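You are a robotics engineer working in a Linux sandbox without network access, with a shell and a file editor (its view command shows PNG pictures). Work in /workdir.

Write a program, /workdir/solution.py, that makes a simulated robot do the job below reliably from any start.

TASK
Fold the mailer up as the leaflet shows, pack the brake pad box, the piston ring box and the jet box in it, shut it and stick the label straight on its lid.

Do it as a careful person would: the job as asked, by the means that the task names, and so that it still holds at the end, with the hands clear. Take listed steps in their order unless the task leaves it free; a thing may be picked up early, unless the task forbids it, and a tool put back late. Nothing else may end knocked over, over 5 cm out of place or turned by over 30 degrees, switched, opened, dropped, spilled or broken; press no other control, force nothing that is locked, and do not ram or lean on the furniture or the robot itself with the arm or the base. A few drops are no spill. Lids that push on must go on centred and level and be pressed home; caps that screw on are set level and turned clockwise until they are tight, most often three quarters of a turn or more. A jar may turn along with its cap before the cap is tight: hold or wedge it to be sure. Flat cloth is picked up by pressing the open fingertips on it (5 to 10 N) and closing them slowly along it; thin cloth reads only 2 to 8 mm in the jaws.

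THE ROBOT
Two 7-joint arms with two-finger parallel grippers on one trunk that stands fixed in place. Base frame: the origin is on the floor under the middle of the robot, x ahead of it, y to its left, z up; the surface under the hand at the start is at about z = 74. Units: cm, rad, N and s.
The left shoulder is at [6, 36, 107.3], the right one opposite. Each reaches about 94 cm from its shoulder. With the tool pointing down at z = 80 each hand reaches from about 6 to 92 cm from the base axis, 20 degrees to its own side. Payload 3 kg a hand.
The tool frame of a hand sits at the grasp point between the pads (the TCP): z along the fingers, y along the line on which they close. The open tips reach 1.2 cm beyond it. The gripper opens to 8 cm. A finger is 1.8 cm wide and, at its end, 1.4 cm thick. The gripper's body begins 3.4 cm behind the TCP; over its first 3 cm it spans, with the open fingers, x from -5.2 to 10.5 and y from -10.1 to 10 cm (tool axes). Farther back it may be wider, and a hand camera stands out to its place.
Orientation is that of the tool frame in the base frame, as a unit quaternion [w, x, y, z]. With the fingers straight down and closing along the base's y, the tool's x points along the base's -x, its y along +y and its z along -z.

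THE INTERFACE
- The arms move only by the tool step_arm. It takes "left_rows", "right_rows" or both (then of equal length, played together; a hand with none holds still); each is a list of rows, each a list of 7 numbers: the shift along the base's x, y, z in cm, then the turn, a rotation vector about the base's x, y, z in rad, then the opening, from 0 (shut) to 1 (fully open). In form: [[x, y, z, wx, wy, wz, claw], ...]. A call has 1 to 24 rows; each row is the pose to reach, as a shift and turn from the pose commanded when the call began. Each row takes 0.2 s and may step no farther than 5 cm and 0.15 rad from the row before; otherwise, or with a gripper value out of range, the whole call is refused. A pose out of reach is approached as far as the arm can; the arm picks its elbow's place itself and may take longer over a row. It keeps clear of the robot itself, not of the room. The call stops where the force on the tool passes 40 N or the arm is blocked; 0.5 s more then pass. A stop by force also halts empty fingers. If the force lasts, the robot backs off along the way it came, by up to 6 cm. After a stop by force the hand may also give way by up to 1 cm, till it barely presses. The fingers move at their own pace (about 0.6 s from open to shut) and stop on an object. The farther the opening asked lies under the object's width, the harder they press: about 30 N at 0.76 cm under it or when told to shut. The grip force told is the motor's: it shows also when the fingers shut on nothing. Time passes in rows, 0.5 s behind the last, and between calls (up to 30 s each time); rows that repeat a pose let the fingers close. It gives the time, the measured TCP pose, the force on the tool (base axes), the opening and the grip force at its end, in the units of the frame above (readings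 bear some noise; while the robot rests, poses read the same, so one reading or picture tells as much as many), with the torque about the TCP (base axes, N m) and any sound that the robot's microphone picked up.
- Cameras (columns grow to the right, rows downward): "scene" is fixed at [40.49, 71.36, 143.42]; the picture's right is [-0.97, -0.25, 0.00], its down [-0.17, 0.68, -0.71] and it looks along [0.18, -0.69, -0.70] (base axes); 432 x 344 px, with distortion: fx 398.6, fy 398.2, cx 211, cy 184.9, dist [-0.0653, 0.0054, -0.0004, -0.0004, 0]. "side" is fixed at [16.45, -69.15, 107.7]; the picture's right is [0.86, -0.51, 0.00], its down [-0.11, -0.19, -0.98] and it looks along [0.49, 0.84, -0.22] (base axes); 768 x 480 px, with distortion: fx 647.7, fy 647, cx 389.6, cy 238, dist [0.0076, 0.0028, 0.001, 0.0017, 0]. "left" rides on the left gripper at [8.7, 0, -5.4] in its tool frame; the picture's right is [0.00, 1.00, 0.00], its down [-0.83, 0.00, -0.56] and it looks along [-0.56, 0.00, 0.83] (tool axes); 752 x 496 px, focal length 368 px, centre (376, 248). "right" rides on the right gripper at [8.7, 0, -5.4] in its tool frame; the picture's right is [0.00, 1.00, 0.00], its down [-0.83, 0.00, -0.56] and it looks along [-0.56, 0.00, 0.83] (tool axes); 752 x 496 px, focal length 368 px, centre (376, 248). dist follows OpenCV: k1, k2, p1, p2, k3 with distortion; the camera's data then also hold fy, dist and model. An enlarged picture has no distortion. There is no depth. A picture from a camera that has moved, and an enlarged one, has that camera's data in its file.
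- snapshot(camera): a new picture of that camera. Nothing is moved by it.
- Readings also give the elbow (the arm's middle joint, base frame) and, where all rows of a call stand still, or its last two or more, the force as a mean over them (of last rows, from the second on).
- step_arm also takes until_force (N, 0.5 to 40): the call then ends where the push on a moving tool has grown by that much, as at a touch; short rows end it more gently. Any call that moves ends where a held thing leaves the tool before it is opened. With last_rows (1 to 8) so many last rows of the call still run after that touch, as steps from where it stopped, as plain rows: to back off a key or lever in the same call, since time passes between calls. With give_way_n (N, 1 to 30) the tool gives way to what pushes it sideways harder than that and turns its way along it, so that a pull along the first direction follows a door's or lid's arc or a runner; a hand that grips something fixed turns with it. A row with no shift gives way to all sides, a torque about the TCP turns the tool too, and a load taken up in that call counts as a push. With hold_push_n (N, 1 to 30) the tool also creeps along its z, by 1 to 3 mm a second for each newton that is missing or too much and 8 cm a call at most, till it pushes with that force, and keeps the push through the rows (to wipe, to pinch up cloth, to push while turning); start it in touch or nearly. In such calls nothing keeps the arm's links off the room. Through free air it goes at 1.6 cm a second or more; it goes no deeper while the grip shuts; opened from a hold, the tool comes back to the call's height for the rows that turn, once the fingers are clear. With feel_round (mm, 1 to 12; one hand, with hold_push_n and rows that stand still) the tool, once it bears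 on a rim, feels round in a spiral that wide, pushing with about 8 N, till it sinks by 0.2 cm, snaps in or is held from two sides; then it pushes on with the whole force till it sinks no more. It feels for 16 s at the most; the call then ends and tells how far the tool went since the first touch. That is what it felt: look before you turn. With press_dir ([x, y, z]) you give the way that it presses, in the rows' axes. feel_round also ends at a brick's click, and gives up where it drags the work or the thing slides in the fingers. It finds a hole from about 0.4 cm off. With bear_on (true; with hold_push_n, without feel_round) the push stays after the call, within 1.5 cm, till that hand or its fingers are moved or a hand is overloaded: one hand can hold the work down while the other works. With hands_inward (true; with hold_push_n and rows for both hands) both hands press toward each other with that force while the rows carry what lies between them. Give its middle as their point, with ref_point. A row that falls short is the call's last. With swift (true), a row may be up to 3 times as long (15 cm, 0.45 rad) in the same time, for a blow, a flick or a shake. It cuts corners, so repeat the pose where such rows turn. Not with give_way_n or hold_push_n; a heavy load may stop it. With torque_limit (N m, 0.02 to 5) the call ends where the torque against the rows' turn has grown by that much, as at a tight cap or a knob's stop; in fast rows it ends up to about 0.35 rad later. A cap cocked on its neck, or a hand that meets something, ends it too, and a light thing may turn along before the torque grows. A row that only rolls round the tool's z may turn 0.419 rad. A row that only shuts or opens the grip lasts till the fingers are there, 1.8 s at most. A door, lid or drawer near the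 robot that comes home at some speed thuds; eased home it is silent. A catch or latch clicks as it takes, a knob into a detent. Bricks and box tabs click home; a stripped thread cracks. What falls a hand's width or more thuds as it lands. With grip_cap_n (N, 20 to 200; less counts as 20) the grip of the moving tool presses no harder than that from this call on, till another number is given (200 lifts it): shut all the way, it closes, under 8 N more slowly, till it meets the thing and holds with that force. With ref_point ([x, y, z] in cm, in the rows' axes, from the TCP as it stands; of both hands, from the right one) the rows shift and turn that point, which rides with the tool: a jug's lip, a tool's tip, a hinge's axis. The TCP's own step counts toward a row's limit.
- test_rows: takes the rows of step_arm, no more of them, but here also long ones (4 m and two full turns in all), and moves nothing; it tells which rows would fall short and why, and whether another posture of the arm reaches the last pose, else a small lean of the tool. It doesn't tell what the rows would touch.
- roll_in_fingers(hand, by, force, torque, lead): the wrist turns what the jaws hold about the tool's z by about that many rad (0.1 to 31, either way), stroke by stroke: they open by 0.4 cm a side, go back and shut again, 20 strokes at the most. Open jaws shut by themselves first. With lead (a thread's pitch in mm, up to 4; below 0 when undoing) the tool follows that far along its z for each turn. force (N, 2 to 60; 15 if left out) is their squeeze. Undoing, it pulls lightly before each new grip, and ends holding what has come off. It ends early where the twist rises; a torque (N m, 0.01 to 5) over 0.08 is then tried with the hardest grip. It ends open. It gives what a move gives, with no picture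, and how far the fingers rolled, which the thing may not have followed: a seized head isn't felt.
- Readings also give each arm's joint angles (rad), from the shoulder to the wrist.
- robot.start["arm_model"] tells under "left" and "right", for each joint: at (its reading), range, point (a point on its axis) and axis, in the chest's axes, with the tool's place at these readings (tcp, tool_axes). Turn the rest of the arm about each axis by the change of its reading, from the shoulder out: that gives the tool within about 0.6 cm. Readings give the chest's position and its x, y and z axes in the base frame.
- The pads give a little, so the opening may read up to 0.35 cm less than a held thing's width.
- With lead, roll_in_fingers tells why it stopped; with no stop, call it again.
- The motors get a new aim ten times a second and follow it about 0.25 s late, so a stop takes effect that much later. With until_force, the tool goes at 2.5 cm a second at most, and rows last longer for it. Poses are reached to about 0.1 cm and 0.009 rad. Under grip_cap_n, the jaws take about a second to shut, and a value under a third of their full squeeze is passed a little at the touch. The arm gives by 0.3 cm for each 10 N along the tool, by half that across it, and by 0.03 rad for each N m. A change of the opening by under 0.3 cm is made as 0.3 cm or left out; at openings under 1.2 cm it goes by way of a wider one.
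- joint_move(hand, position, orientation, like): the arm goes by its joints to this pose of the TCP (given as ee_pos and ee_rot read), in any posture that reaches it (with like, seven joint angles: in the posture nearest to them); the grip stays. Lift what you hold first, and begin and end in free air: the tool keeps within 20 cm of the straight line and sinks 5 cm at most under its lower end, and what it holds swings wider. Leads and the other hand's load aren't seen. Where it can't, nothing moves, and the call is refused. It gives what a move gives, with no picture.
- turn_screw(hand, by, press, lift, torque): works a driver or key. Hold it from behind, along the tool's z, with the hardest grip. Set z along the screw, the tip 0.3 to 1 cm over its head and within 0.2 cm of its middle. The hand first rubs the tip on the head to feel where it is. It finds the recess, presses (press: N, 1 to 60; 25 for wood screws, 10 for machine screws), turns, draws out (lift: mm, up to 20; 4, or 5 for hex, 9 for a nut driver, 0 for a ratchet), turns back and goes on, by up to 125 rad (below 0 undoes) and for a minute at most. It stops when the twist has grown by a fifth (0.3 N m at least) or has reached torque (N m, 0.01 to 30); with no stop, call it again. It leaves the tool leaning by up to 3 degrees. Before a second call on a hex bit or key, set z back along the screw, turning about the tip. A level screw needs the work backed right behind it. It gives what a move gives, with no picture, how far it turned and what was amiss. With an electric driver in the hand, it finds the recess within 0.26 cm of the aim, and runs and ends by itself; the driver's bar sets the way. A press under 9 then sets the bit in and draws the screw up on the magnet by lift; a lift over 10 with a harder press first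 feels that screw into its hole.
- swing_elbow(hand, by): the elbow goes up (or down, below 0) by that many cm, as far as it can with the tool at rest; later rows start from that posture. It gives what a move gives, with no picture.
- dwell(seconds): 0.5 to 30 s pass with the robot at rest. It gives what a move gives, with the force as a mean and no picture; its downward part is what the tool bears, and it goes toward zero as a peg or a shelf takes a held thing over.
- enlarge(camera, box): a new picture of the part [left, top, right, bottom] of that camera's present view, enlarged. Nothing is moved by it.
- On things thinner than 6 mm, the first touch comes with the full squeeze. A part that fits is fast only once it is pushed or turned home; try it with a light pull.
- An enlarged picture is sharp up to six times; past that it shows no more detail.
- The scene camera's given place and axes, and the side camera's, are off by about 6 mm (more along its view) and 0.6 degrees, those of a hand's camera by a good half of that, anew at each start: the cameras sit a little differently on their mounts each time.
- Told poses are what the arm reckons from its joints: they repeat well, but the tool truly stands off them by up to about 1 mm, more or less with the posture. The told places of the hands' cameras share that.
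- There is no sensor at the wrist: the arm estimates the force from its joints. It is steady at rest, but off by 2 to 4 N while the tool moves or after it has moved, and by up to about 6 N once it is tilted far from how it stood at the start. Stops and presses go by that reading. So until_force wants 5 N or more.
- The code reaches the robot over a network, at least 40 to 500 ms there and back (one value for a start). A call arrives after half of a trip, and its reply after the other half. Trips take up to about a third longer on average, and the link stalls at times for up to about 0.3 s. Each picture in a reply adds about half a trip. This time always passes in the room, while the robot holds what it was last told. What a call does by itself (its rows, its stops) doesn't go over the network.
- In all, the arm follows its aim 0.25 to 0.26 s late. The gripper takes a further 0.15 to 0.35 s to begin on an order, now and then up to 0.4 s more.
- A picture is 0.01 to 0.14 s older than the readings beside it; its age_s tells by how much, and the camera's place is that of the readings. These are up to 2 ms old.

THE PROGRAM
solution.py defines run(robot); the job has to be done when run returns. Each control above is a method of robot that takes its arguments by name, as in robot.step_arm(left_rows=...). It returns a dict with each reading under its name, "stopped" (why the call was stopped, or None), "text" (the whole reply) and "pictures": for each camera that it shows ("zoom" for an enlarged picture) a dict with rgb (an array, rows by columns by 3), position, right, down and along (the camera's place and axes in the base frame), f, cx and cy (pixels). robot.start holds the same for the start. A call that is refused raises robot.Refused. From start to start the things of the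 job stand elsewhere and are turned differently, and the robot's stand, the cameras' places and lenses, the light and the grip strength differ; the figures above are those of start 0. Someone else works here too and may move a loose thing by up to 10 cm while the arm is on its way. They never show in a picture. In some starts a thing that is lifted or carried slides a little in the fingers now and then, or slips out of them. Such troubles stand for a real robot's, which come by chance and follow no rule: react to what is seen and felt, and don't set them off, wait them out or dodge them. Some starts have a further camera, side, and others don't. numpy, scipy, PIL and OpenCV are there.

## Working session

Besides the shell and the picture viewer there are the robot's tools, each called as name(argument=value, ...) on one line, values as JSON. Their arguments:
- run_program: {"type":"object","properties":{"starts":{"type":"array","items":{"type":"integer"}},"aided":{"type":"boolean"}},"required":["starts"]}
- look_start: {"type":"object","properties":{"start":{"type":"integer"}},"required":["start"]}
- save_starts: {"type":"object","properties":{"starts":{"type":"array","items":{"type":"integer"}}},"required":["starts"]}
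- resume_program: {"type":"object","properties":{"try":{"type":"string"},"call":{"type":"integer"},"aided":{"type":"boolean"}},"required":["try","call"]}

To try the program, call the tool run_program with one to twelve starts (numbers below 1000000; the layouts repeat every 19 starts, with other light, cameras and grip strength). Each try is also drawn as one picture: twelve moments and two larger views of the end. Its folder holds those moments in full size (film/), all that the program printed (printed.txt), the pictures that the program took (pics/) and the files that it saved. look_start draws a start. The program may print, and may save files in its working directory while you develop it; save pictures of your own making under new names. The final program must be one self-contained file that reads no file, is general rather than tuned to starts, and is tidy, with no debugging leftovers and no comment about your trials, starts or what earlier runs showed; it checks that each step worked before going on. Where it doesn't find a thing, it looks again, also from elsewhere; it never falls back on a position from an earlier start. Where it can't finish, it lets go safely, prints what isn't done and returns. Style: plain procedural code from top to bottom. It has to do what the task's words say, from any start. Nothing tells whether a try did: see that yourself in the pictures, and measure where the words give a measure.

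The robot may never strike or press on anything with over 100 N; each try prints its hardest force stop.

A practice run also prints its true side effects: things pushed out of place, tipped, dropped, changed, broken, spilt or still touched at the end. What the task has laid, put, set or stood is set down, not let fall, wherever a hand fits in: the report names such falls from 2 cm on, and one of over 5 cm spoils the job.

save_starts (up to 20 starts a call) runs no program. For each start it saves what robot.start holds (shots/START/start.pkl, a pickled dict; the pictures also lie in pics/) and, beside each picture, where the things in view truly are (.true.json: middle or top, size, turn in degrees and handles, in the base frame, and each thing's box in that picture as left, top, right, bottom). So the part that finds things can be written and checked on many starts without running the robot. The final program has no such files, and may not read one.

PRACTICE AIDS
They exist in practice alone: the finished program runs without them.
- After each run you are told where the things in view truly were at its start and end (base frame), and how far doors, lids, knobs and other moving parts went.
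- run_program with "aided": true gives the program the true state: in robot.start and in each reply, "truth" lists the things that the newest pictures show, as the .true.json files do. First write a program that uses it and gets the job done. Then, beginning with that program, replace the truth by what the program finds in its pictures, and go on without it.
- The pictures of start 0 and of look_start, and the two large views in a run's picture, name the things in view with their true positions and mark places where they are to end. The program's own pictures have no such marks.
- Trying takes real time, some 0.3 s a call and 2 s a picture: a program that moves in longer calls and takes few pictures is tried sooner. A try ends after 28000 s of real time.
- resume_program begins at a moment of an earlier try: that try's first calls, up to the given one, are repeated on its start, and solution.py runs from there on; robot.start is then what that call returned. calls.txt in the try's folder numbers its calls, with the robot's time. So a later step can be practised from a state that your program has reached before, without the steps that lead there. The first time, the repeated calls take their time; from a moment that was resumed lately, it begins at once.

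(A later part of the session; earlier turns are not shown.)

run_program(starts=[21,46,53,39,23,25,26,49], aided=true)

```text
start 21: the program ran to its end; ended at 1092 s after 516 calls; force stops 0; side effects: none; picture: runs/080_start21/film.png
truly, at the start (base frame, cm): mailer middle [42.6, 0.1, 74.1], turned -99.0 degrees; brake pad box middle [62.2, 26.0, 74.9], turned -91.0 degrees; mailer inside top [43.0, 0.0, 74.3], turned -99.0 degrees; piston ring box middle [72.3, 24.8, 74.8], turned -158.0 degrees; jet box middle [70.1, 15.6, 74.8], turned -112.0 degrees; label middle [63.6, -29.5, 81.5], turned -84.0 degrees; mailer right lid wing middle [59.7, -14.3, 74.1], turned to 0.0 degrees (shut 90.0, open 0.0); label feeder middle [67.6, -29.1, 77.7], turned -84.0 degrees; mailer right back ear middle [50.0, -13.6, 74.1], turned to 0.0 degrees (shut 90.0, open 0.0); mailer lid middle [61.6, -3.1, 74.1], turned to -0.0 degrees (shut 90.0, open 0.0); mailer left inner wall middle [46.0, 20.9, 74.1], turned to 0.0 degrees (shut 90.0, open 0.0); mailer back wall middle [52.2, -1.5, 74.1], turned to -0.0 degrees (shut 90.0, open 0.0); mailer left wall top middle [45.4, 17.1, 74.1], turned to 0.0 degrees (shut 90.0, open 0.0); mailer tuck flap middle [70.6, -4.5, 74.1], turned to -0.0 degrees (shut 90.0, open 0.0); mailer right outer wall middle [40.4, -13.2, 74.1], turned to 0.0 degrees (shut 90.0, open 0.0); mailer left outer wall middle [44.7, 13.3, 74.1], turned to 0.0 degrees (shut 90.0, open 0.0)
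truly, at the end (base frame, cm): mailer middle [46.5, 0.4, 74.1], turned -93.0 degrees; brake pad box middle [46.8, 4.4, 75.2], turned -95.0 degrees; mailer inside top [46.9, 0.3, 74.3], turned -93.0 degrees; piston ring box middle [48.6, -3.5, 75.1], turned -94.0 degrees; jet box middle [43.7, -2.5, 75.1], turned -4.0 degrees; label middle [46.3, -1.7, 81.2], turned -93.0 degrees; mailer left wall top middle [46.9, 9.9, 81.3], turned to 88.8 degrees (shut 90.0, open 0.0); mailer right wall top middle [46.0, -9.1, 81.3], turned to 88.8 degrees (shut 90.0, open 0.0); mailer left outer wall middle [46.9, 10.2, 77.7], turned to 89.6 degrees (shut 90.0, open 0.0); mailer right outer wall middle [46.0, -9.5, 77.7], turned to 89.6 degrees (shut 90.0, open 0.0); mailer left lid wing middle [47.0, 8.7, 78.4], turned to 98.2 degrees (shut 90.0, open 0.0); mailer left front ear middle [43.5, 10.0, 77.6], turned to 90.0 degrees (shut 90.0, open 0.0); mailer left inner wall middle [46.9, 9.5, 77.8], turned to 90.6 degrees (shut 90.0, open 0.0); mailer right front ear middle [42.6, -9.0, 77.6], turned to 90.0 degrees (shut 90.0, open 0.0); mailer right lid wing middle [46.2, -7.7, 78.4], turned to 103.1 degrees (shut 90.0, open 0.0); mailer right inner wall middle [46.0, -8.8, 77.8], turned to 90.6 degrees (shut 90.0, open 0.0)
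truly, parts that move: mailer right lid wing turns from 90 (shut) to 0 (open) degrees: 0 at the start, -5.4 to 172 on the way, 103.1 at the end; mailer right back ear turns from 90 (shut) to 0 (open) degrees: 0 at the start, 0 to 172 on the way, 89.8 at the end; mailer lid turns from 90 (shut) to 0 (open) degrees: -0 at the start, -7.8 to 91.5 on the way, 91.5 at the end; mailer left inner wall turns from 90 (shut) to 0 (open) degrees: 0 at the start, 0 to 109.7 on the way, 90.6 at the end; mailer back wall turns from 90 (shut) to 0 (open) degrees: -0 at the start, -0 to 133.4 on the way, 90.7 at the end; mailer left wall top turns from 90 (shut) to 0 (open) degrees: 0 at the start, -0.3 to 99 on the way, 88.8 at the end; mailer tuck flap turns from 90 (shut) to 0 (open) degrees: -0 at the start, -0.8 to 114.4 on the way, 88.1 at the end; mailer right outer wall turns from 90 (shut) to 0 (open) degrees: 0 at the start, -0.4 to 90.5 on the way, 89.6 at the end
DONE 516

start 46: the program ran to its end; ended at 1156 s after 555 calls; force stops 0; side effects: none; picture: runs/080_start46/film.png
truly, at the start (base frame, cm): mailer middle [45.6, -2.4, 74.1], turned -100.0 degrees; brake pad box middle [70.9, 18.4, 74.9], turned -85.0 degrees; mailer inside top [45.9, -2.5, 74.3], turned -100.0 degrees; piston ring box middle [78.8, 4.7, 74.8], turned 106.0 degrees; jet box middle [85.4, 19.1, 74.8], turned -116.0 degrees; label middle [68.5, -32.8, 81.5], turned -121.0 degrees; mailer left inner wall middle [49.2, 18.4, 74.1], turned to 0.0 degrees (shut 90.0, open 0.0); mailer left wall top middle [48.5, 14.6, 74.1], turned to 0.0 degrees (shut 90.0, open 0.0); mailer left outer wall middle [47.9, 10.8, 74.1], turned to 0.0 degrees (shut 90.0, open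 0.0); mailer right back ear middle [52.9, -16.1, 74.1], turned to 0.0 degrees (shut 90.0, open 0.0); mailer right inner wall middle [41.9, -23.2, 74.1], turned to 0.0 degrees (shut 90.0, open 0.0); label feeder middle [72.0, -34.8, 77.7], turned -121.0 degrees; mailer left back ear middle [57.1, 8.0, 74.1], turned to 0.0 degrees (shut 90.0, open 0.0); mailer right wall top middle [42.6, -19.4, 74.1], turned to 0.0 degrees (shut 90.0, open 0.0); mailer right lid wing middle [62.6, -16.9, 74.1], turned to 0.0 degrees (shut 90.0, open 0.0); mailer left front ear middle [38.2, 11.3, 74.1], turned to -0.0 degrees (shut 90.0, open 0.0)
truly, at the end (base frame, cm): mailer middle [46.5, -2.0, 74.1], turned -93.0 degrees; brake pad box middle [46.6, 1.9, 75.2], turned -94.0 degrees; mailer inside top [46.9, -2.0, 74.3], turned -93.0 degrees; piston ring box middle [48.6, -5.4, 75.1], turned 178.0 degrees; jet box middle [43.6, -4.7, 75.1], turned -3.0 degrees; label middle [46.7, -4.2, 81.2], turned -93.0 degrees; mailer left wall top middle [46.9, 7.5, 81.3], turned to 88.5 degrees (shut 90.0, open 0.0); mailer right wall top middle [46.1, -11.5, 81.3], turned to 89.0 degrees (shut 90.0, open 0.0); mailer left outer wall middle [47.0, 7.8, 77.7], turned to 89.6 degrees (shut 90.0, open 0.0); mailer right outer wall middle [46.1, -11.8, 77.7], turned to 89.6 degrees (shut 90.0, open 0.0); mailer left lid wing middle [47.0, 6.4, 78.4], turned to 97.3 degrees (shut 90.0, open 0.0); mailer left front ear middle [43.5, 7.6, 77.6], turned to 90.0 degrees (shut 90.0, open 0.0); mailer left inner wall middle [46.9, 7.1, 77.8], turned to 91.0 degrees (shut 90.0, open 0.0); mailer right front ear middle [42.7, -11.3, 77.6], turned to 90.0 degrees (shut 90.0, open 0.0); mailer right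 lid wing middle [46.3, -10.1, 78.4], turned to 103.0 degrees (shut 90.0, open 0.0); mailer right inner wall middle [46.1, -11.1, 77.8], turned to 90.5 degrees (shut 90.0, open 0.0)
truly, parts that move: mailer left inner wall turns from 90 (shut) to 0 (open) degrees: 0 at the start, 0 to 108.9 on the way, 91 at the end; mailer left wall top turns from 90 (shut) to 0 (open) degrees: 0 at the start, -0.3 to 99.3 on the way, 88.5 at the end; mailer left outer wall turns from 90 (shut) to 0 (open) degrees: 0 at the start, -0.1 to 90.6 on the way, 89.6 at the end; mailer right back ear turns from 90 (shut) to 0 (open) degrees: 0 at the start, 0 to 172 on the way, 89.9 at the end; mailer right inner wall turns from 90 (shut) to 0 (open) degrees: 0 at the start, 0 to 106.3 on the way, 90.5 at the end; mailer left back ear turns from 90 (shut) to 0 (open) degrees: 0 at the start, 0 to 172 on the way, 90 at the end; mailer right wall top turns from 90 (shut) to 0 (open) degrees: 0 at the start, -0.3 to 94.4 on the way, 89 at the end; mailer right lid wing turns from 90 (shut) to 0 (open) degrees: 0 at the start, -4.7 to 172 on the way, 103 at the end
DONE 555

start 53: the program ran to its end; ended at 1106 s after 534 calls; force stops 0; side effects: none; picture: runs/080_start53/film.png
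truly, at the start (base frame, cm): mailer middle [43.2, 6.8, 74.1], turned -109.0 degrees; brake pad box middle [60.4, 23.3, 74.9], turned -96.0 degrees; mailer inside top [43.6, 6.7, 74.3], turned -109.0 degrees; piston ring box middle [70.8, 23.2, 74.8], turned -87.0 degrees; jet box middle [82.4, 29.2, 74.8], turned 73.0 degrees; label middle [60.0, -25.7, 81.5], turned -76.0 degrees; mailer left wall top middle [48.7, 23.2, 74.1], turned to 0.0 degrees (shut 90.0, open 0.0); mailer left inner wall middle [50.0, 26.8, 74.1], turned to 0.0 degrees (shut 90.0, open 0.0); mailer left outer wall middle [47.5, 19.5, 74.1], turned to 0.0 degrees (shut 90.0, open 0.0); mailer left front ear middle [38.1, 21.5, 74.1], turned to -0.0 degrees (shut 90.0, open 0.0); mailer left back ear middle [56.2, 15.3, 74.1], turned to 0.0 degrees (shut 90.0, open 0.0); label feeder middle [63.9, -24.7, 77.7], turned -76.0 degrees; mailer front wall middle [34.0, 9.9, 74.1], turned to 0.0 degrees (shut 90.0, open 0.0); mailer right lid wing middle [57.8, -10.2, 74.1], turned to 0.0 degrees (shut 90.0, open 0.0); mailer back wall middle [52.4, 3.7, 74.1], turned to -0.0 degrees (shut 90.0, open 0.0); mailer left lid wing middle [65.1, 11.4, 74.1], turned to 0.0 degrees (shut 90.0, open 0.0)
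truly, at the end (base frame, cm): mailer middle [46.4, 4.3, 74.1], turned -93.0 degrees; brake pad box middle [46.7, 7.8, 75.2], turned -94.0 degrees; mailer inside top [46.8, 4.3, 74.3], turned -93.0 degrees; piston ring box middle [48.7, 0.5, 75.1], turned -4.0 degrees; jet box middle [44.0, 1.4, 75.1], turned -4.0 degrees; label middle [46.4, 2.4, 81.2], turned -93.0 degrees; mailer right wall top middle [45.9, -5.2, 81.3], turned to 88.9 degrees (shut 90.0, open 0.0); mailer left wall top middle [46.8, 13.8, 81.3], turned to 89.1 degrees (shut 90.0, open 0.0); mailer right outer wall middle [45.8, -5.6, 77.7], turned to 89.6 degrees (shut 90.0, open 0.0); mailer right front ear middle [42.5, -5.0, 77.6], turned to 89.7 degrees (shut 90.0, open 0.0); mailer left outer wall middle [46.9, 14.1, 77.7], turned to 89.6 degrees (shut 90.0, open 0.0); mailer right lid wing middle [46.1, -3.8, 78.4], turned to 103.0 degrees (shut 90.0, open 0.0); mailer right inner wall middle [45.9, -4.8, 77.8], turned to 90.5 degrees (shut 90.0, open 0.0); mailer left lid wing middle [46.9, 12.6, 78.4], turned to 98.1 degrees (shut 90.0, open 0.0); mailer left front ear middle [43.4, 13.9, 77.6], turned to 90.0 degrees (shut 90.0, open 0.0); mailer left inner wall middle [46.8, 13.4, 77.8], turned to 90.3 degrees (shut 90.0, open 0.0)
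truly, parts that move: mailer left wall top turns from 90 (shut) to 0 (open) degrees: 0 at the start, -0.3 to 99.2 on the way, 89.1 at the end; mailer left inner wall turns from 90 (shut) to 0 (open) degrees: 0 at the start, 0 to 106.2 on the way, 90.3 at the end; mailer left outer wall turns from 90 (shut) to 0 (open) degrees: 0 at the start, -0.7 to 90.7 on the way, 89.6 at the end; mailer left front ear turns from 90 (shut) to 0 (open) degrees: -0 at the start, -42.4 to 172 on the way, 90 at the end; mailer left back ear turns from 90 (shut) to 0 (open) degrees: 0 at the start, 0 to 172 on the way, 90 at the end; mailer front wall turns from 90 (shut) to 0 (open) degrees: 0 at the start, -35.7 to 151.7 on the way, 89.4 at the end; mailer right lid wing turns from 90 (shut) to 0 (open) degrees: 0 at the start, -5.4 to 172 on the way, 103 at the end; mailer back wall turns from 90 (shut) to 0 (open) degrees: -0 at the start, -0 to 133.7 on the way, 90.7 at the end
DONE 534

start 39: the program ran to its end; ended at 1130 s after 517 calls; force stops 0; side effects: none; picture: runs/080_start39/film.png
truly, at the start (base frame, cm): mailer middle [47.1, -10.3, 74.1], turned -109.0 degrees; brake pad box middle [66.4, 17.9, 74.9], turned 38.0 degrees; mailer inside top [47.5, -10.5, 74.3], turned -109.0 degrees; piston ring box middle [81.3, 20.3, 74.8], turned -135.0 degrees; jet box middle [65.6, 5.8, 74.8], turned -105.0 degrees; label middle [64.3, -38.9, 81.5], turned -89.0 degrees; mailer left inner wall middle [54.0, 9.6, 74.1], turned to 0.0 degrees (shut 90.0, open 0.0); mailer left wall top middle [52.8, 6.0, 74.1], turned to 0.0 degrees (shut 90.0, open 0.0); mailer right back ear middle [52.2, -25.1, 74.1], turned to 0.0 degrees (shut 90.0,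 open 0.0); mailer left outer wall middle [51.5, 2.3, 74.1], turned to 0.0 degrees (shut 90.0, open 0.0); mailer right outer wall middle [42.8, -23.0, 74.1], turned to 0.0 degrees (shut 90.0, open 0.0); mailer back wall middle [56.3, -13.5, 74.1], turned to -0.0 degrees (shut 90.0, open 0.0); mailer right lid wing middle [61.7, -27.4, 74.1], turned to 0.0 degrees (shut 90.0, open 0.0); mailer right wall top middle [41.5, -26.7, 74.1], turned to 0.0 degrees (shut 90.0, open 0.0); mailer left front ear middle [42.1, 4.4, 74.1], turned to -0.0 degrees (shut 90.0, open 0.0); mailer left back ear middle [60.2, -1.9, 74.1], turned to 0.0 degrees (shut 90.0, open 0.0)
truly, at the end (base frame, cm): mailer middle [46.6, -2.1, 74.1], turned -92.0 degrees; brake pad box middle [46.6, 2.4, 75.2], turned 86.0 degrees; mailer inside top [47.0, -2.1, 74.3], turned -92.0 degrees; piston ring box middle [48.8, -5.8, 75.1], turned -94.0 degrees; jet box middle [43.8, -4.7, 75.1], turned -2.0 degrees; label middle [46.7, -4.0, 81.2], turned -92.0 degrees; mailer right wall top middle [46.3, -11.6, 81.3], turned to 87.8 degrees (shut 90.0, open 0.0); mailer left wall top middle [47.0, 7.4, 81.3], turned to 88.8 degrees (shut 90.0, open 0.0); mailer right outer wall middle [46.2, -11.9, 77.7], turned to 89.6 degrees (shut 90.0, open 0.0); mailer left outer wall middle [47.0, 7.8, 77.7], turned to 89.6 degrees (shut 90.0, open 0.0); mailer right front ear middle [42.8, -11.5, 77.6], turned to 89.7 degrees (shut 90.0, open 0.0); mailer left lid wing middle [47.1, 6.2, 78.4], turned to 98.0 degrees (shut 90.0, open 0.0); mailer right lid wing middle [46.5, -10.2, 78.4], turned to 103.1 degrees (shut 90.0, open 0.0); mailer right inner wall middle [46.3, -11.2, 77.8], turned to 91.6 degrees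 (shut 90.0, open 0.0); mailer left front ear middle [43.5, 7.5, 77.6], turned to 90.0 degrees (shut 90.0, open 0.0); mailer left inner wall middle [46.9, 7.0, 77.8], turned to 90.7 degrees (shut 90.0, open 0.0)
truly, parts that move: mailer left inner wall turns from 90 (shut) to 0 (open) degrees: 0 at the start, 0 to 108.8 on the way, 90.7 at the end; mailer left wall top turns from 90 (shut) to 0 (open) degrees: 0 at the start, -0.3 to 99.2 on the way, 88.8 at the end; mailer right back ear turns from 90 (shut) to 0 (open) degrees: 0 at the start, 0 to 172 on the way, 89.7 at the end; mailer left outer wall turns from 90 (shut) to 0 (open) degrees: 0 at the start, -0.1 to 90.6 on the way, 89.6 at the end; mailer right outer wall turns from 90 (shut) to 0 (open) degrees: 0 at the start, -0.5 to 91 on the way, 89.6 at the end; mailer back wall turns from 90 (shut) to 0 (open) degrees: -0 at the start, -0 to 133.4 on the way, 90.7 at the end; mailer right lid wing turns from 90 (shut) to 0 (open) degrees: 0 at the start, -4.9 to 172 on the way, 103.1 at the end; mailer right wall top turns from 90 (shut) to 0 (open) degrees: 0 at the start, -0.3 to 95.4 on the way, 87.8 at the end
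DONE 517

start 23: the program ran to its end; ended at 1044 s after 530 calls; force stops 0; side effects: none; picture: runs/080_start23/film.png
truly, at the start (base frame, cm): mailer middle [45.8, 4.1, 74.1], turned -92.0 degrees; brake pad box middle [60.4, 34.5, 74.9], turned -105.0 degrees; mailer inside top [46.2, 4.1, 74.3], turned -92.0 degrees; piston ring box middle [71.7, 23.6, 74.8], turned 62.0 degrees; jet box middle [59.4, 24.1, 74.8], turned -101.0 degrees; label middle [63.5, -21.7, 81.5], turned -92.0 degrees; mailer right back ear middle [55.0, -8.5, 74.1], turned to 0.0 degrees (shut 90.0, open 0.0); mailer right wall top middle [45.3, -13.2, 74.1], turned to 0.0 degrees (shut 90.0, open 0.0); mailer right outer wall middle [45.4, -9.3, 74.1], turned to 0.0 degrees (shut 90.0, open 0.0); mailer right inner wall middle [45.1, -17.0, 74.1], turned to 0.0 degrees (shut 90.0, open 0.0); label feeder middle [67.6, -21.9, 77.7], turned -92.0 degrees; mailer right lid wing middle [64.7, -7.9, 74.1], turned to 0.0 degrees (shut 90.0, open 0.0); mailer right front ear middle [35.8, -7.9, 74.1], turned to -0.0 degrees (shut 90.0, open 0.0); mailer back wall middle [55.5, 3.8, 74.1], turned to -0.0 degrees (shut 90.0, open 0.0); mailer lid middle [65.0, 3.5, 74.1], turned to -0.0 degrees (shut 90.0, open 0.0); mailer left inner wall middle [46.5, 25.2, 74.1], turned to 0.0 degrees (shut 90.0, open 0.0)
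truly, at the end (base frame, cm): mailer middle [46.4, 8.2, 74.1], turned -91.0 degrees; brake pad box middle [46.5, 12.2, 75.2], turned -93.0 degrees; mailer inside top [46.8, 8.2, 74.3], turned -91.0 degrees; piston ring box middle [48.8, 4.8, 75.1], turned 87.0 degrees; jet box middle [43.8, 5.6, 75.1], turned -1.0 degrees; label middle [46.4, 6.3, 81.2], turned -91.0 degrees; mailer right wall top middle [46.2, -1.3, 81.3], turned to 88.4 degrees (shut 90.0, open 0.0); mailer left wall top middle [46.7, 17.7, 81.3], turned to 88.4 degrees (shut 90.0, open 0.0); mailer right outer wall middle [46.2, -1.6, 77.7], turned to 89.6 degrees (shut 90.0, open 0.0); mailer left outer wall middle [46.7, 18.1, 77.7], turned to 89.6 degrees (shut 90.0, open 0.0); mailer right front ear middle [42.8, -1.2, 77.6], turned to 89.7 degrees (shut 90.0, open 0.0); mailer left lid wing middle [46.8, 16.6, 78.4], turned to 97.2 degrees (shut 90.0, open 0.0); mailer right lid wing middle [46.4, 0.1, 78.4], turned to 103.0 degrees (shut 90.0, open 0.0); mailer right inner wall middle [46.2, -0.9, 77.8], turned to 91.0 degrees (shut 90.0, open 0.0); mailer left front ear middle [43.2, 17.8, 77.6], turned to 90.0 degrees (shut 90.0, open 0.0); mailer left inner wall middle [46.6, 17.4, 77.8], turned to 91.0 degrees (shut 90.0, open 0.0)
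truly, parts that move: mailer right back ear turns from 90 (shut) to 0 (open) degrees: 0 at the start, 0 to 172 on the way, 89.6 at the end; mailer right wall top turns from 90 (shut) to 0 (open) degrees: 0 at the start, -0.3 to 98.7 on the way, 88.4 at the end; mailer right outer wall turns from 90 (shut) to 0 (open) degrees: 0 at the start, -0.2 to 90.8 on the way, 89.6 at the end; mailer right inner wall turns from 90 (shut) to 0 (open) degrees: 0 at the start, 0 to 110 on the way, 91 at the end; mailer right lid wing turns from 90 (shut) to 0 (open) degrees: 0 at the start, -5.6 to 172 on the way, 103 at the end; mailer right front ear turns from 90 (shut) to 0 (open) degrees: -0 at the start, -47 to 172 on the way, 89.7 at the end; mailer back wall turns from 90 (shut) to 0 (open) degrees: -0 at the start, -0 to 133.1 on the way, 90.7 at the end; mailer lid turns from 90 (shut) to 0 (open) degrees: -0 at the start, -4.4 to 91.5 on the way, 91.5 at the end
DONE 530

start 25: the program ran to its end; ended at 1024 s after 525 calls; force stops 0; side effects: none; picture: runs/080_start25/film.png
truly, at the start (base frame, cm): mailer middle [48.4, 0.9, 74.1], turned -102.0 degrees; brake pad box middle [62.2, 22.8, 74.9], turned 179.0 degrees; mailer inside top [48.8, 0.9, 74.3], turned -102.0 degrees; piston ring box middle [72.0, 20.1, 74.8], turned 33.0 degrees; jet box middle [76.2, 30.4, 74.8], turned -9.0 degrees; label middle [59.6, -23.3, 81.5], turned -120.0 degrees; mailer left inner wall middle [52.7, 21.6, 74.1], turned to 0.0 degrees (shut 90.0, open 0.0); label feeder middle [63.1, -25.3, 77.7], turned -120.0 degrees; mailer left wall top middle [51.9, 17.9, 74.1], turned to 0.0 degrees (shut 90.0, open 0.0); mailer right lid wing middle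 [65.0, -14.1, 74.1], turned to 0.0 degrees (shut 90.0, open 0.0); mailer left outer wall middle [51.1, 14.1, 74.1], turned to 0.0 degrees (shut 90.0, open 0.0); mailer right back ear middle [55.3, -13.0, 74.1], turned to 0.0 degrees (shut 90.0, open 0.0); mailer left front ear middle [41.5, 14.9, 74.1], turned to -0.0 degrees (shut 90.0, open 0.0); mailer lid middle [67.2, -2.9, 74.1], turned to -0.0 degrees (shut 90.0, open 0.0); mailer back wall middle [57.9, -1.0, 74.1], turned to -0.0 degrees (shut 90.0, open 0.0); mailer tuck flap middle [76.2, -4.8, 74.1], turned to -0.0 degrees (shut 90.0, open 0.0)
truly, at the end (base frame, cm): mailer middle [46.9, 6.7, 74.1], turned -92.0 degrees; brake pad box middle [47.2, 10.5, 75.2], turned -94.0 degrees; mailer inside top [47.3, 6.7, 74.3], turned -92.0 degrees; piston ring box middle [49.2, 3.2, 75.1], turned 85.0 degrees; jet box middle [44.2, 3.9, 75.1], turned -4.0 degrees; label middle [46.2, 4.7, 81.2], turned -93.0 degrees; mailer right wall top middle [46.5, -2.8, 81.3], turned to 88.9 degrees (shut 90.0, open 0.0); mailer left wall top middle [47.2, 16.2, 81.3], turned to 89.3 degrees (shut 90.0, open 0.0); mailer right outer wall middle [46.5, -3.2, 77.7], turned to 89.6 degrees (shut 90.0, open 0.0); mailer left outer wall middle [47.2, 16.5, 77.7], turned to 89.6 degrees (shut 90.0, open 0.0); mailer right front ear middle [43.1, -2.7, 77.6], turned to 90.0 degrees (shut 90.0, open 0.0); mailer left lid wing middle [47.3, 15.0, 78.4], turned to 98.3 degrees (shut 90.0, open 0.0); mailer right lid wing middle [46.7, -1.4, 78.4], turned to 103.0 degrees (shut 90.0, open 0.0); mailer left front ear middle [43.8, 16.3, 77.6], turned to 90.0 degrees (shut 90.0, open 0.0); mailer right inner wall middle [46.6,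 -2.5, 77.8], turned to 90.5 degrees (shut 90.0, open 0.0); mailer left inner wall middle [47.2, 15.8, 77.8], turned to 90.1 degrees (shut 90.0, open 0.0)
truly, parts that move: mailer left inner wall turns from 90 (shut) to 0 (open) degrees: 0 at the start, 0 to 103.6 on the way, 90.1 at the end; mailer left wall top turns from 90 (shut) to 0 (open) degrees: 0 at the start, -0.3 to 99.2 on the way, 89.3 at the end; mailer right lid wing turns from 90 (shut) to 0 (open) degrees: 0 at the start, -5 to 172 on the way, 103 at the end; mailer left outer wall turns from 90 (shut) to 0 (open) degrees: 0 at the start, -0.8 to 90.6 on the way, 89.6 at the end; mailer right back ear turns from 90 (shut) to 0 (open) degrees: 0 at the start, 0 to 172 on the way, 89.7 at the end; mailer left front ear turns from 90 (shut) to 0 (open) degrees: -0 at the start, -42.9 to 172 on the way, 90 at the end; mailer lid turns from 90 (shut) to 0 (open) degrees: -0 at the start, -7.9 to 91.5 on the way, 91.5 at the end; mailer back wall turns from 90 (shut) to 0 (open) degrees: -0 at the start, -0 to 133 on the way, 90.7 at the end
DONE 525

start 26: the program ran to its end; ended at 770 s after 402 calls; force stops 0; side effects: none; picture: runs/080_start26/film.png
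truly, at the start (base frame, cm): mailer middle [51.0, 3.2, 74.1], turned -100.0 degrees; brake pad box middle [71.4, 26.2, 74.9], turned 83.0 degrees; mailer inside top [51.4, 3.2, 74.3], turned -100.0 degrees; piston ring box middle [83.5, 27.6, 74.8], turned -4.0 degrees; jet box middle [71.8, 19.0, 74.8], turned -95.0 degrees; label middle [73.2, -24.6, 81.5], turned -99.0 degrees; mailer right inner wall middle [47.5, -17.6, 74.1], turned to 0.0 degrees (shut 90.0, open 0.0); mailer right back ear middle [58.4, -10.4, 74.1], turned to 0.0 degrees (shut 90.0, open 0.0); mailer right wall top middle [48.1, -13.8, 74.1], turned to 0.0 degrees (shut 90.0, open 0.0); mailer right outer wall middle [48.7, -10.0, 74.1], turned to 0.0 degrees (shut 90.0, open 0.0); mailer left wall top middle [53.9, 20.3, 74.1], turned to 0.0 degrees (shut 90.0, open 0.0); mailer left front ear middle [43.6, 16.9, 74.1], turned to -0.0 degrees (shut 90.0, open 0.0); mailer left inner wall middle [54.5, 24.0, 74.1], turned to 0.0 degrees (shut 90.0, open 0.0); mailer left outer wall middle [53.2, 16.4, 74.1], turned to 0.0 degrees (shut 90.0, open 0.0); mailer right lid wing middle [68.1, -11.2, 74.1], turned to 0.0 degrees (shut 90.0, open 0.0); label feeder middle [77.2, -25.2, 77.7], turned -99.0 degrees
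truly, at the end (base frame, cm): mailer middle [48.8, -5.3, 74.1], turned -88.0 degrees; brake pad box middle [49.0, -1.8, 75.2], turned 91.0 degrees; mailer inside top [49.2, -5.3, 74.3], turned -88.0 degrees; piston ring box middle [73.1, 21.9, 76.6], turned -18.0 degrees; jet box middle [46.1, -8.2, 75.1], turned 1.0 degrees; label middle [73.2, -24.6, 81.5], turned -99.0 degrees; mailer right lid wing middle [55.5, -16.5, 87.3], turned to -0.8 degrees (shut 90.0, open 0.0); mailer tuck flap middle [55.4, -5.1, 96.4], turned to 0.0 degrees (shut 90.0, open 0.0); mailer right wall top middle [49.0, -14.8, 81.3], turned to 88.8 degrees (shut 90.0, open 0.0); washed carburettor body middle [50.6, -45.5, 78.1], turned -90.0 degrees; mailer right outer wall middle [49.1, -15.2, 77.7], turned to 89.6 degrees (shut 90.0, open 0.0); mailer lid middle [55.2, -5.1, 87.2], turned to -1.0 degrees (shut 90.0, open 0.0); mailer right front ear middle [45.7, -14.9, 77.6], turned to 89.8 degrees (shut 90.0, open 0.0); mailer right inner wall middle [49.0, -14.5, 77.8], turned to 90.6 degrees (shut 90.0, open 0.0); mailer right back ear middle [52.5, -14.7, 77.6], turned to 89.6 degrees (shut 90.0, open 0.0); washed float bowl middle [63.0, -45.5, 75.8], turned -90.0 degrees
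truly, parts that move: mailer right inner wall turns from 90 (shut) to 0 (open) degrees: 0 at the start, 0 to 109.5 on the way, 90.6 at the end; mailer right back ear turns from 90 (shut) to 0 (open) degrees: 0 at the start, 0 to 172 on the way, 89.6 at the end; mailer right wall top turns from 90 (shut) to 0 (open) degrees: 0 at the start, -0.3 to 98.1 on the way, 88.8 at the end; mailer right outer wall turns from 90 (shut) to 0 (open) degrees: 0 at the start, -0.6 to 90.5 on the way, 89.6 at the end; mailer left wall top turns from 90 (shut) to 0 (open) degrees: 0 at the start, -0.3 to 99.2 on the way, 89.6 at the end; mailer left front ear turns from 90 (shut) to 0 (open) degrees: -0 at the start, -44.6 to 172 on the way, 90 at the end; mailer left inner wall turns from 90 (shut) to 0 (open) degrees: 0 at the start, 0 to 109.4 on the way, 89.8 at the end; mailer left outer wall turns from 90 (shut) to 0 (open) degrees: 0 at the start, -0.2 to 90.6 on the way, 89.6 at the end
FAILED in pack not packed: the piston ring box [1421]

start 49: the program ran to its end; ended at 1215 s after 539 calls; force stops 0; side effects: none; picture: runs/080_start49/film.png
truly, at the start (base frame, cm): mailer middle [41.0, 7.0, 74.1], turned -99.0 degrees; brake pad box middle [53.4, 37.1, 74.9], turned 31.0 degrees; mailer inside top [41.4, 7.0, 74.3], turned -99.0 degrees; piston ring box middle [64.4, 39.6, 74.8], turned 86.0 degrees; jet box middle [67.1, 29.5, 74.8], turned 60.0 degrees; label middle [53.5, -20.8, 81.5], turned -75.0 degrees; mailer left inner wall middle [44.3, 27.9, 74.1], turned to 0.0 degrees (shut 90.0, open 0.0); mailer left wall top middle [43.7, 24.1, 74.1], turned to 0.0 degrees (shut 90.0, open 0.0); mailer left outer wall middle [43.1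, 20.3, 74.1], turned to 0.0 degrees (shut 90.0, open 0.0); mailer leaflet middle [82.6, 12.0, 88.5], turned -90.0 degrees; mailer left front ear middle [33.5, 20.6, 74.1], turned to -0.0 degrees (shut 90.0, open 0.0); mailer tuck flap middle [69.1, 2.5, 74.1], turned to -0.0 degrees (shut 90.0, open 0.0); mailer right lid wing middle [58.2, -7.2, 74.1], turned to 0.0 degrees (shut 90.0, open 0.0); mailer lid middle [60.0, 4.0, 74.1], turned to -0.0 degrees (shut 90.0, open 0.0); mailer left back ear middle [52.4, 17.6, 74.1], turned to 0.0 degrees (shut 90.0, open 0.0); label feeder middle [57.5, -19.7, 77.7], turned -75.0 degrees
truly, at the end (base frame, cm): mailer middle [47.1, 9.3, 74.1], turned -92.0 degrees; brake pad box middle [47.5, 13.5, 75.2], turned 88.0 degrees; mailer inside top [47.5, 9.3, 74.3], turned -92.0 degrees; piston ring box middle [49.6, 6.0, 75.1], turned 88.0 degrees; jet box middle [44.7, 6.5, 75.1], turned 178.0 degrees; label middle [47.2, 7.3, 81.2], turned -92.0 degrees; mailer left wall top middle [47.3, 18.8, 81.3], turned to 88.9 degrees (shut 90.0, open 0.0); mailer right wall top middle [46.8, -0.2, 81.3], turned to 88.7 degrees (shut 90.0, open 0.0); label feeder middle [57.5, -19.7, 77.7], turned -75.0 degrees; mailer left outer wall middle [47.4, 19.2, 77.7], turned to 89.6 degrees (shut 90.0, open 0.0); mailer right outer wall middle [46.8, -0.5, 77.7], turned to 89.6 degrees (shut 90.0, open 0.0); mailer left lid wing middle [47.5, 17.6, 78.4], turned to 97.7 degrees (shut 90.0, open 0.0); mailer left front ear middle [43.9, 18.9, 77.6], turned to 90.0 degrees (shut 90.0, open 0.0); mailer left inner wall middle [47.3, 18.4, 77.8], turned to 90.5 degrees (shut 90.0, open 0.0); mailer right front ear middle [43.4, -0.1, 77.6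], turned to 89.9 degrees (shut 90.0, open 0.0); mailer right lid wing middle [47.0, 1.2, 78.4], turned to 103.1 degrees (shut 90.0, open 0.0)
truly, parts that move: mailer left inner wall turns from 90 (shut) to 0 (open) degrees: 0 at the start, 0 to 110.4 on the way, 90.5 at the end; mailer left wall top turns from 90 (shut) to 0 (open) degrees: 0 at the start, -0.3 to 99 on the way, 88.9 at the end; mailer left outer wall turns from 90 (shut) to 0 (open) degrees: 0 at the start, -0.4 to 90.6 on the way, 89.6 at the end; mailer left front ear turns from 90 (shut) to 0 (open) degrees: -0 at the start, -37.5 to 172 on the way, 90 at the end; mailer tuck flap turns from 90 (shut) to 0 (open) degrees: -0 at the start, -0.9 to 114.4 on the way, 88.1 at the end; mailer right lid wing turns from 90 (shut) to 0 (open) degrees: 0 at the start, -1.3 to 172 on the way, 103.1 at the end; mailer lid turns from 90 (shut) to 0 (open) degrees: -0 at the start, -7.3 to 91.5 on the way, 91.5 at the end; mailer left back ear turns from 90 (shut) to 0 (open) degrees: 0 at the start, -2.3 to 172 on the way, 90 at the end
DONE 539
```

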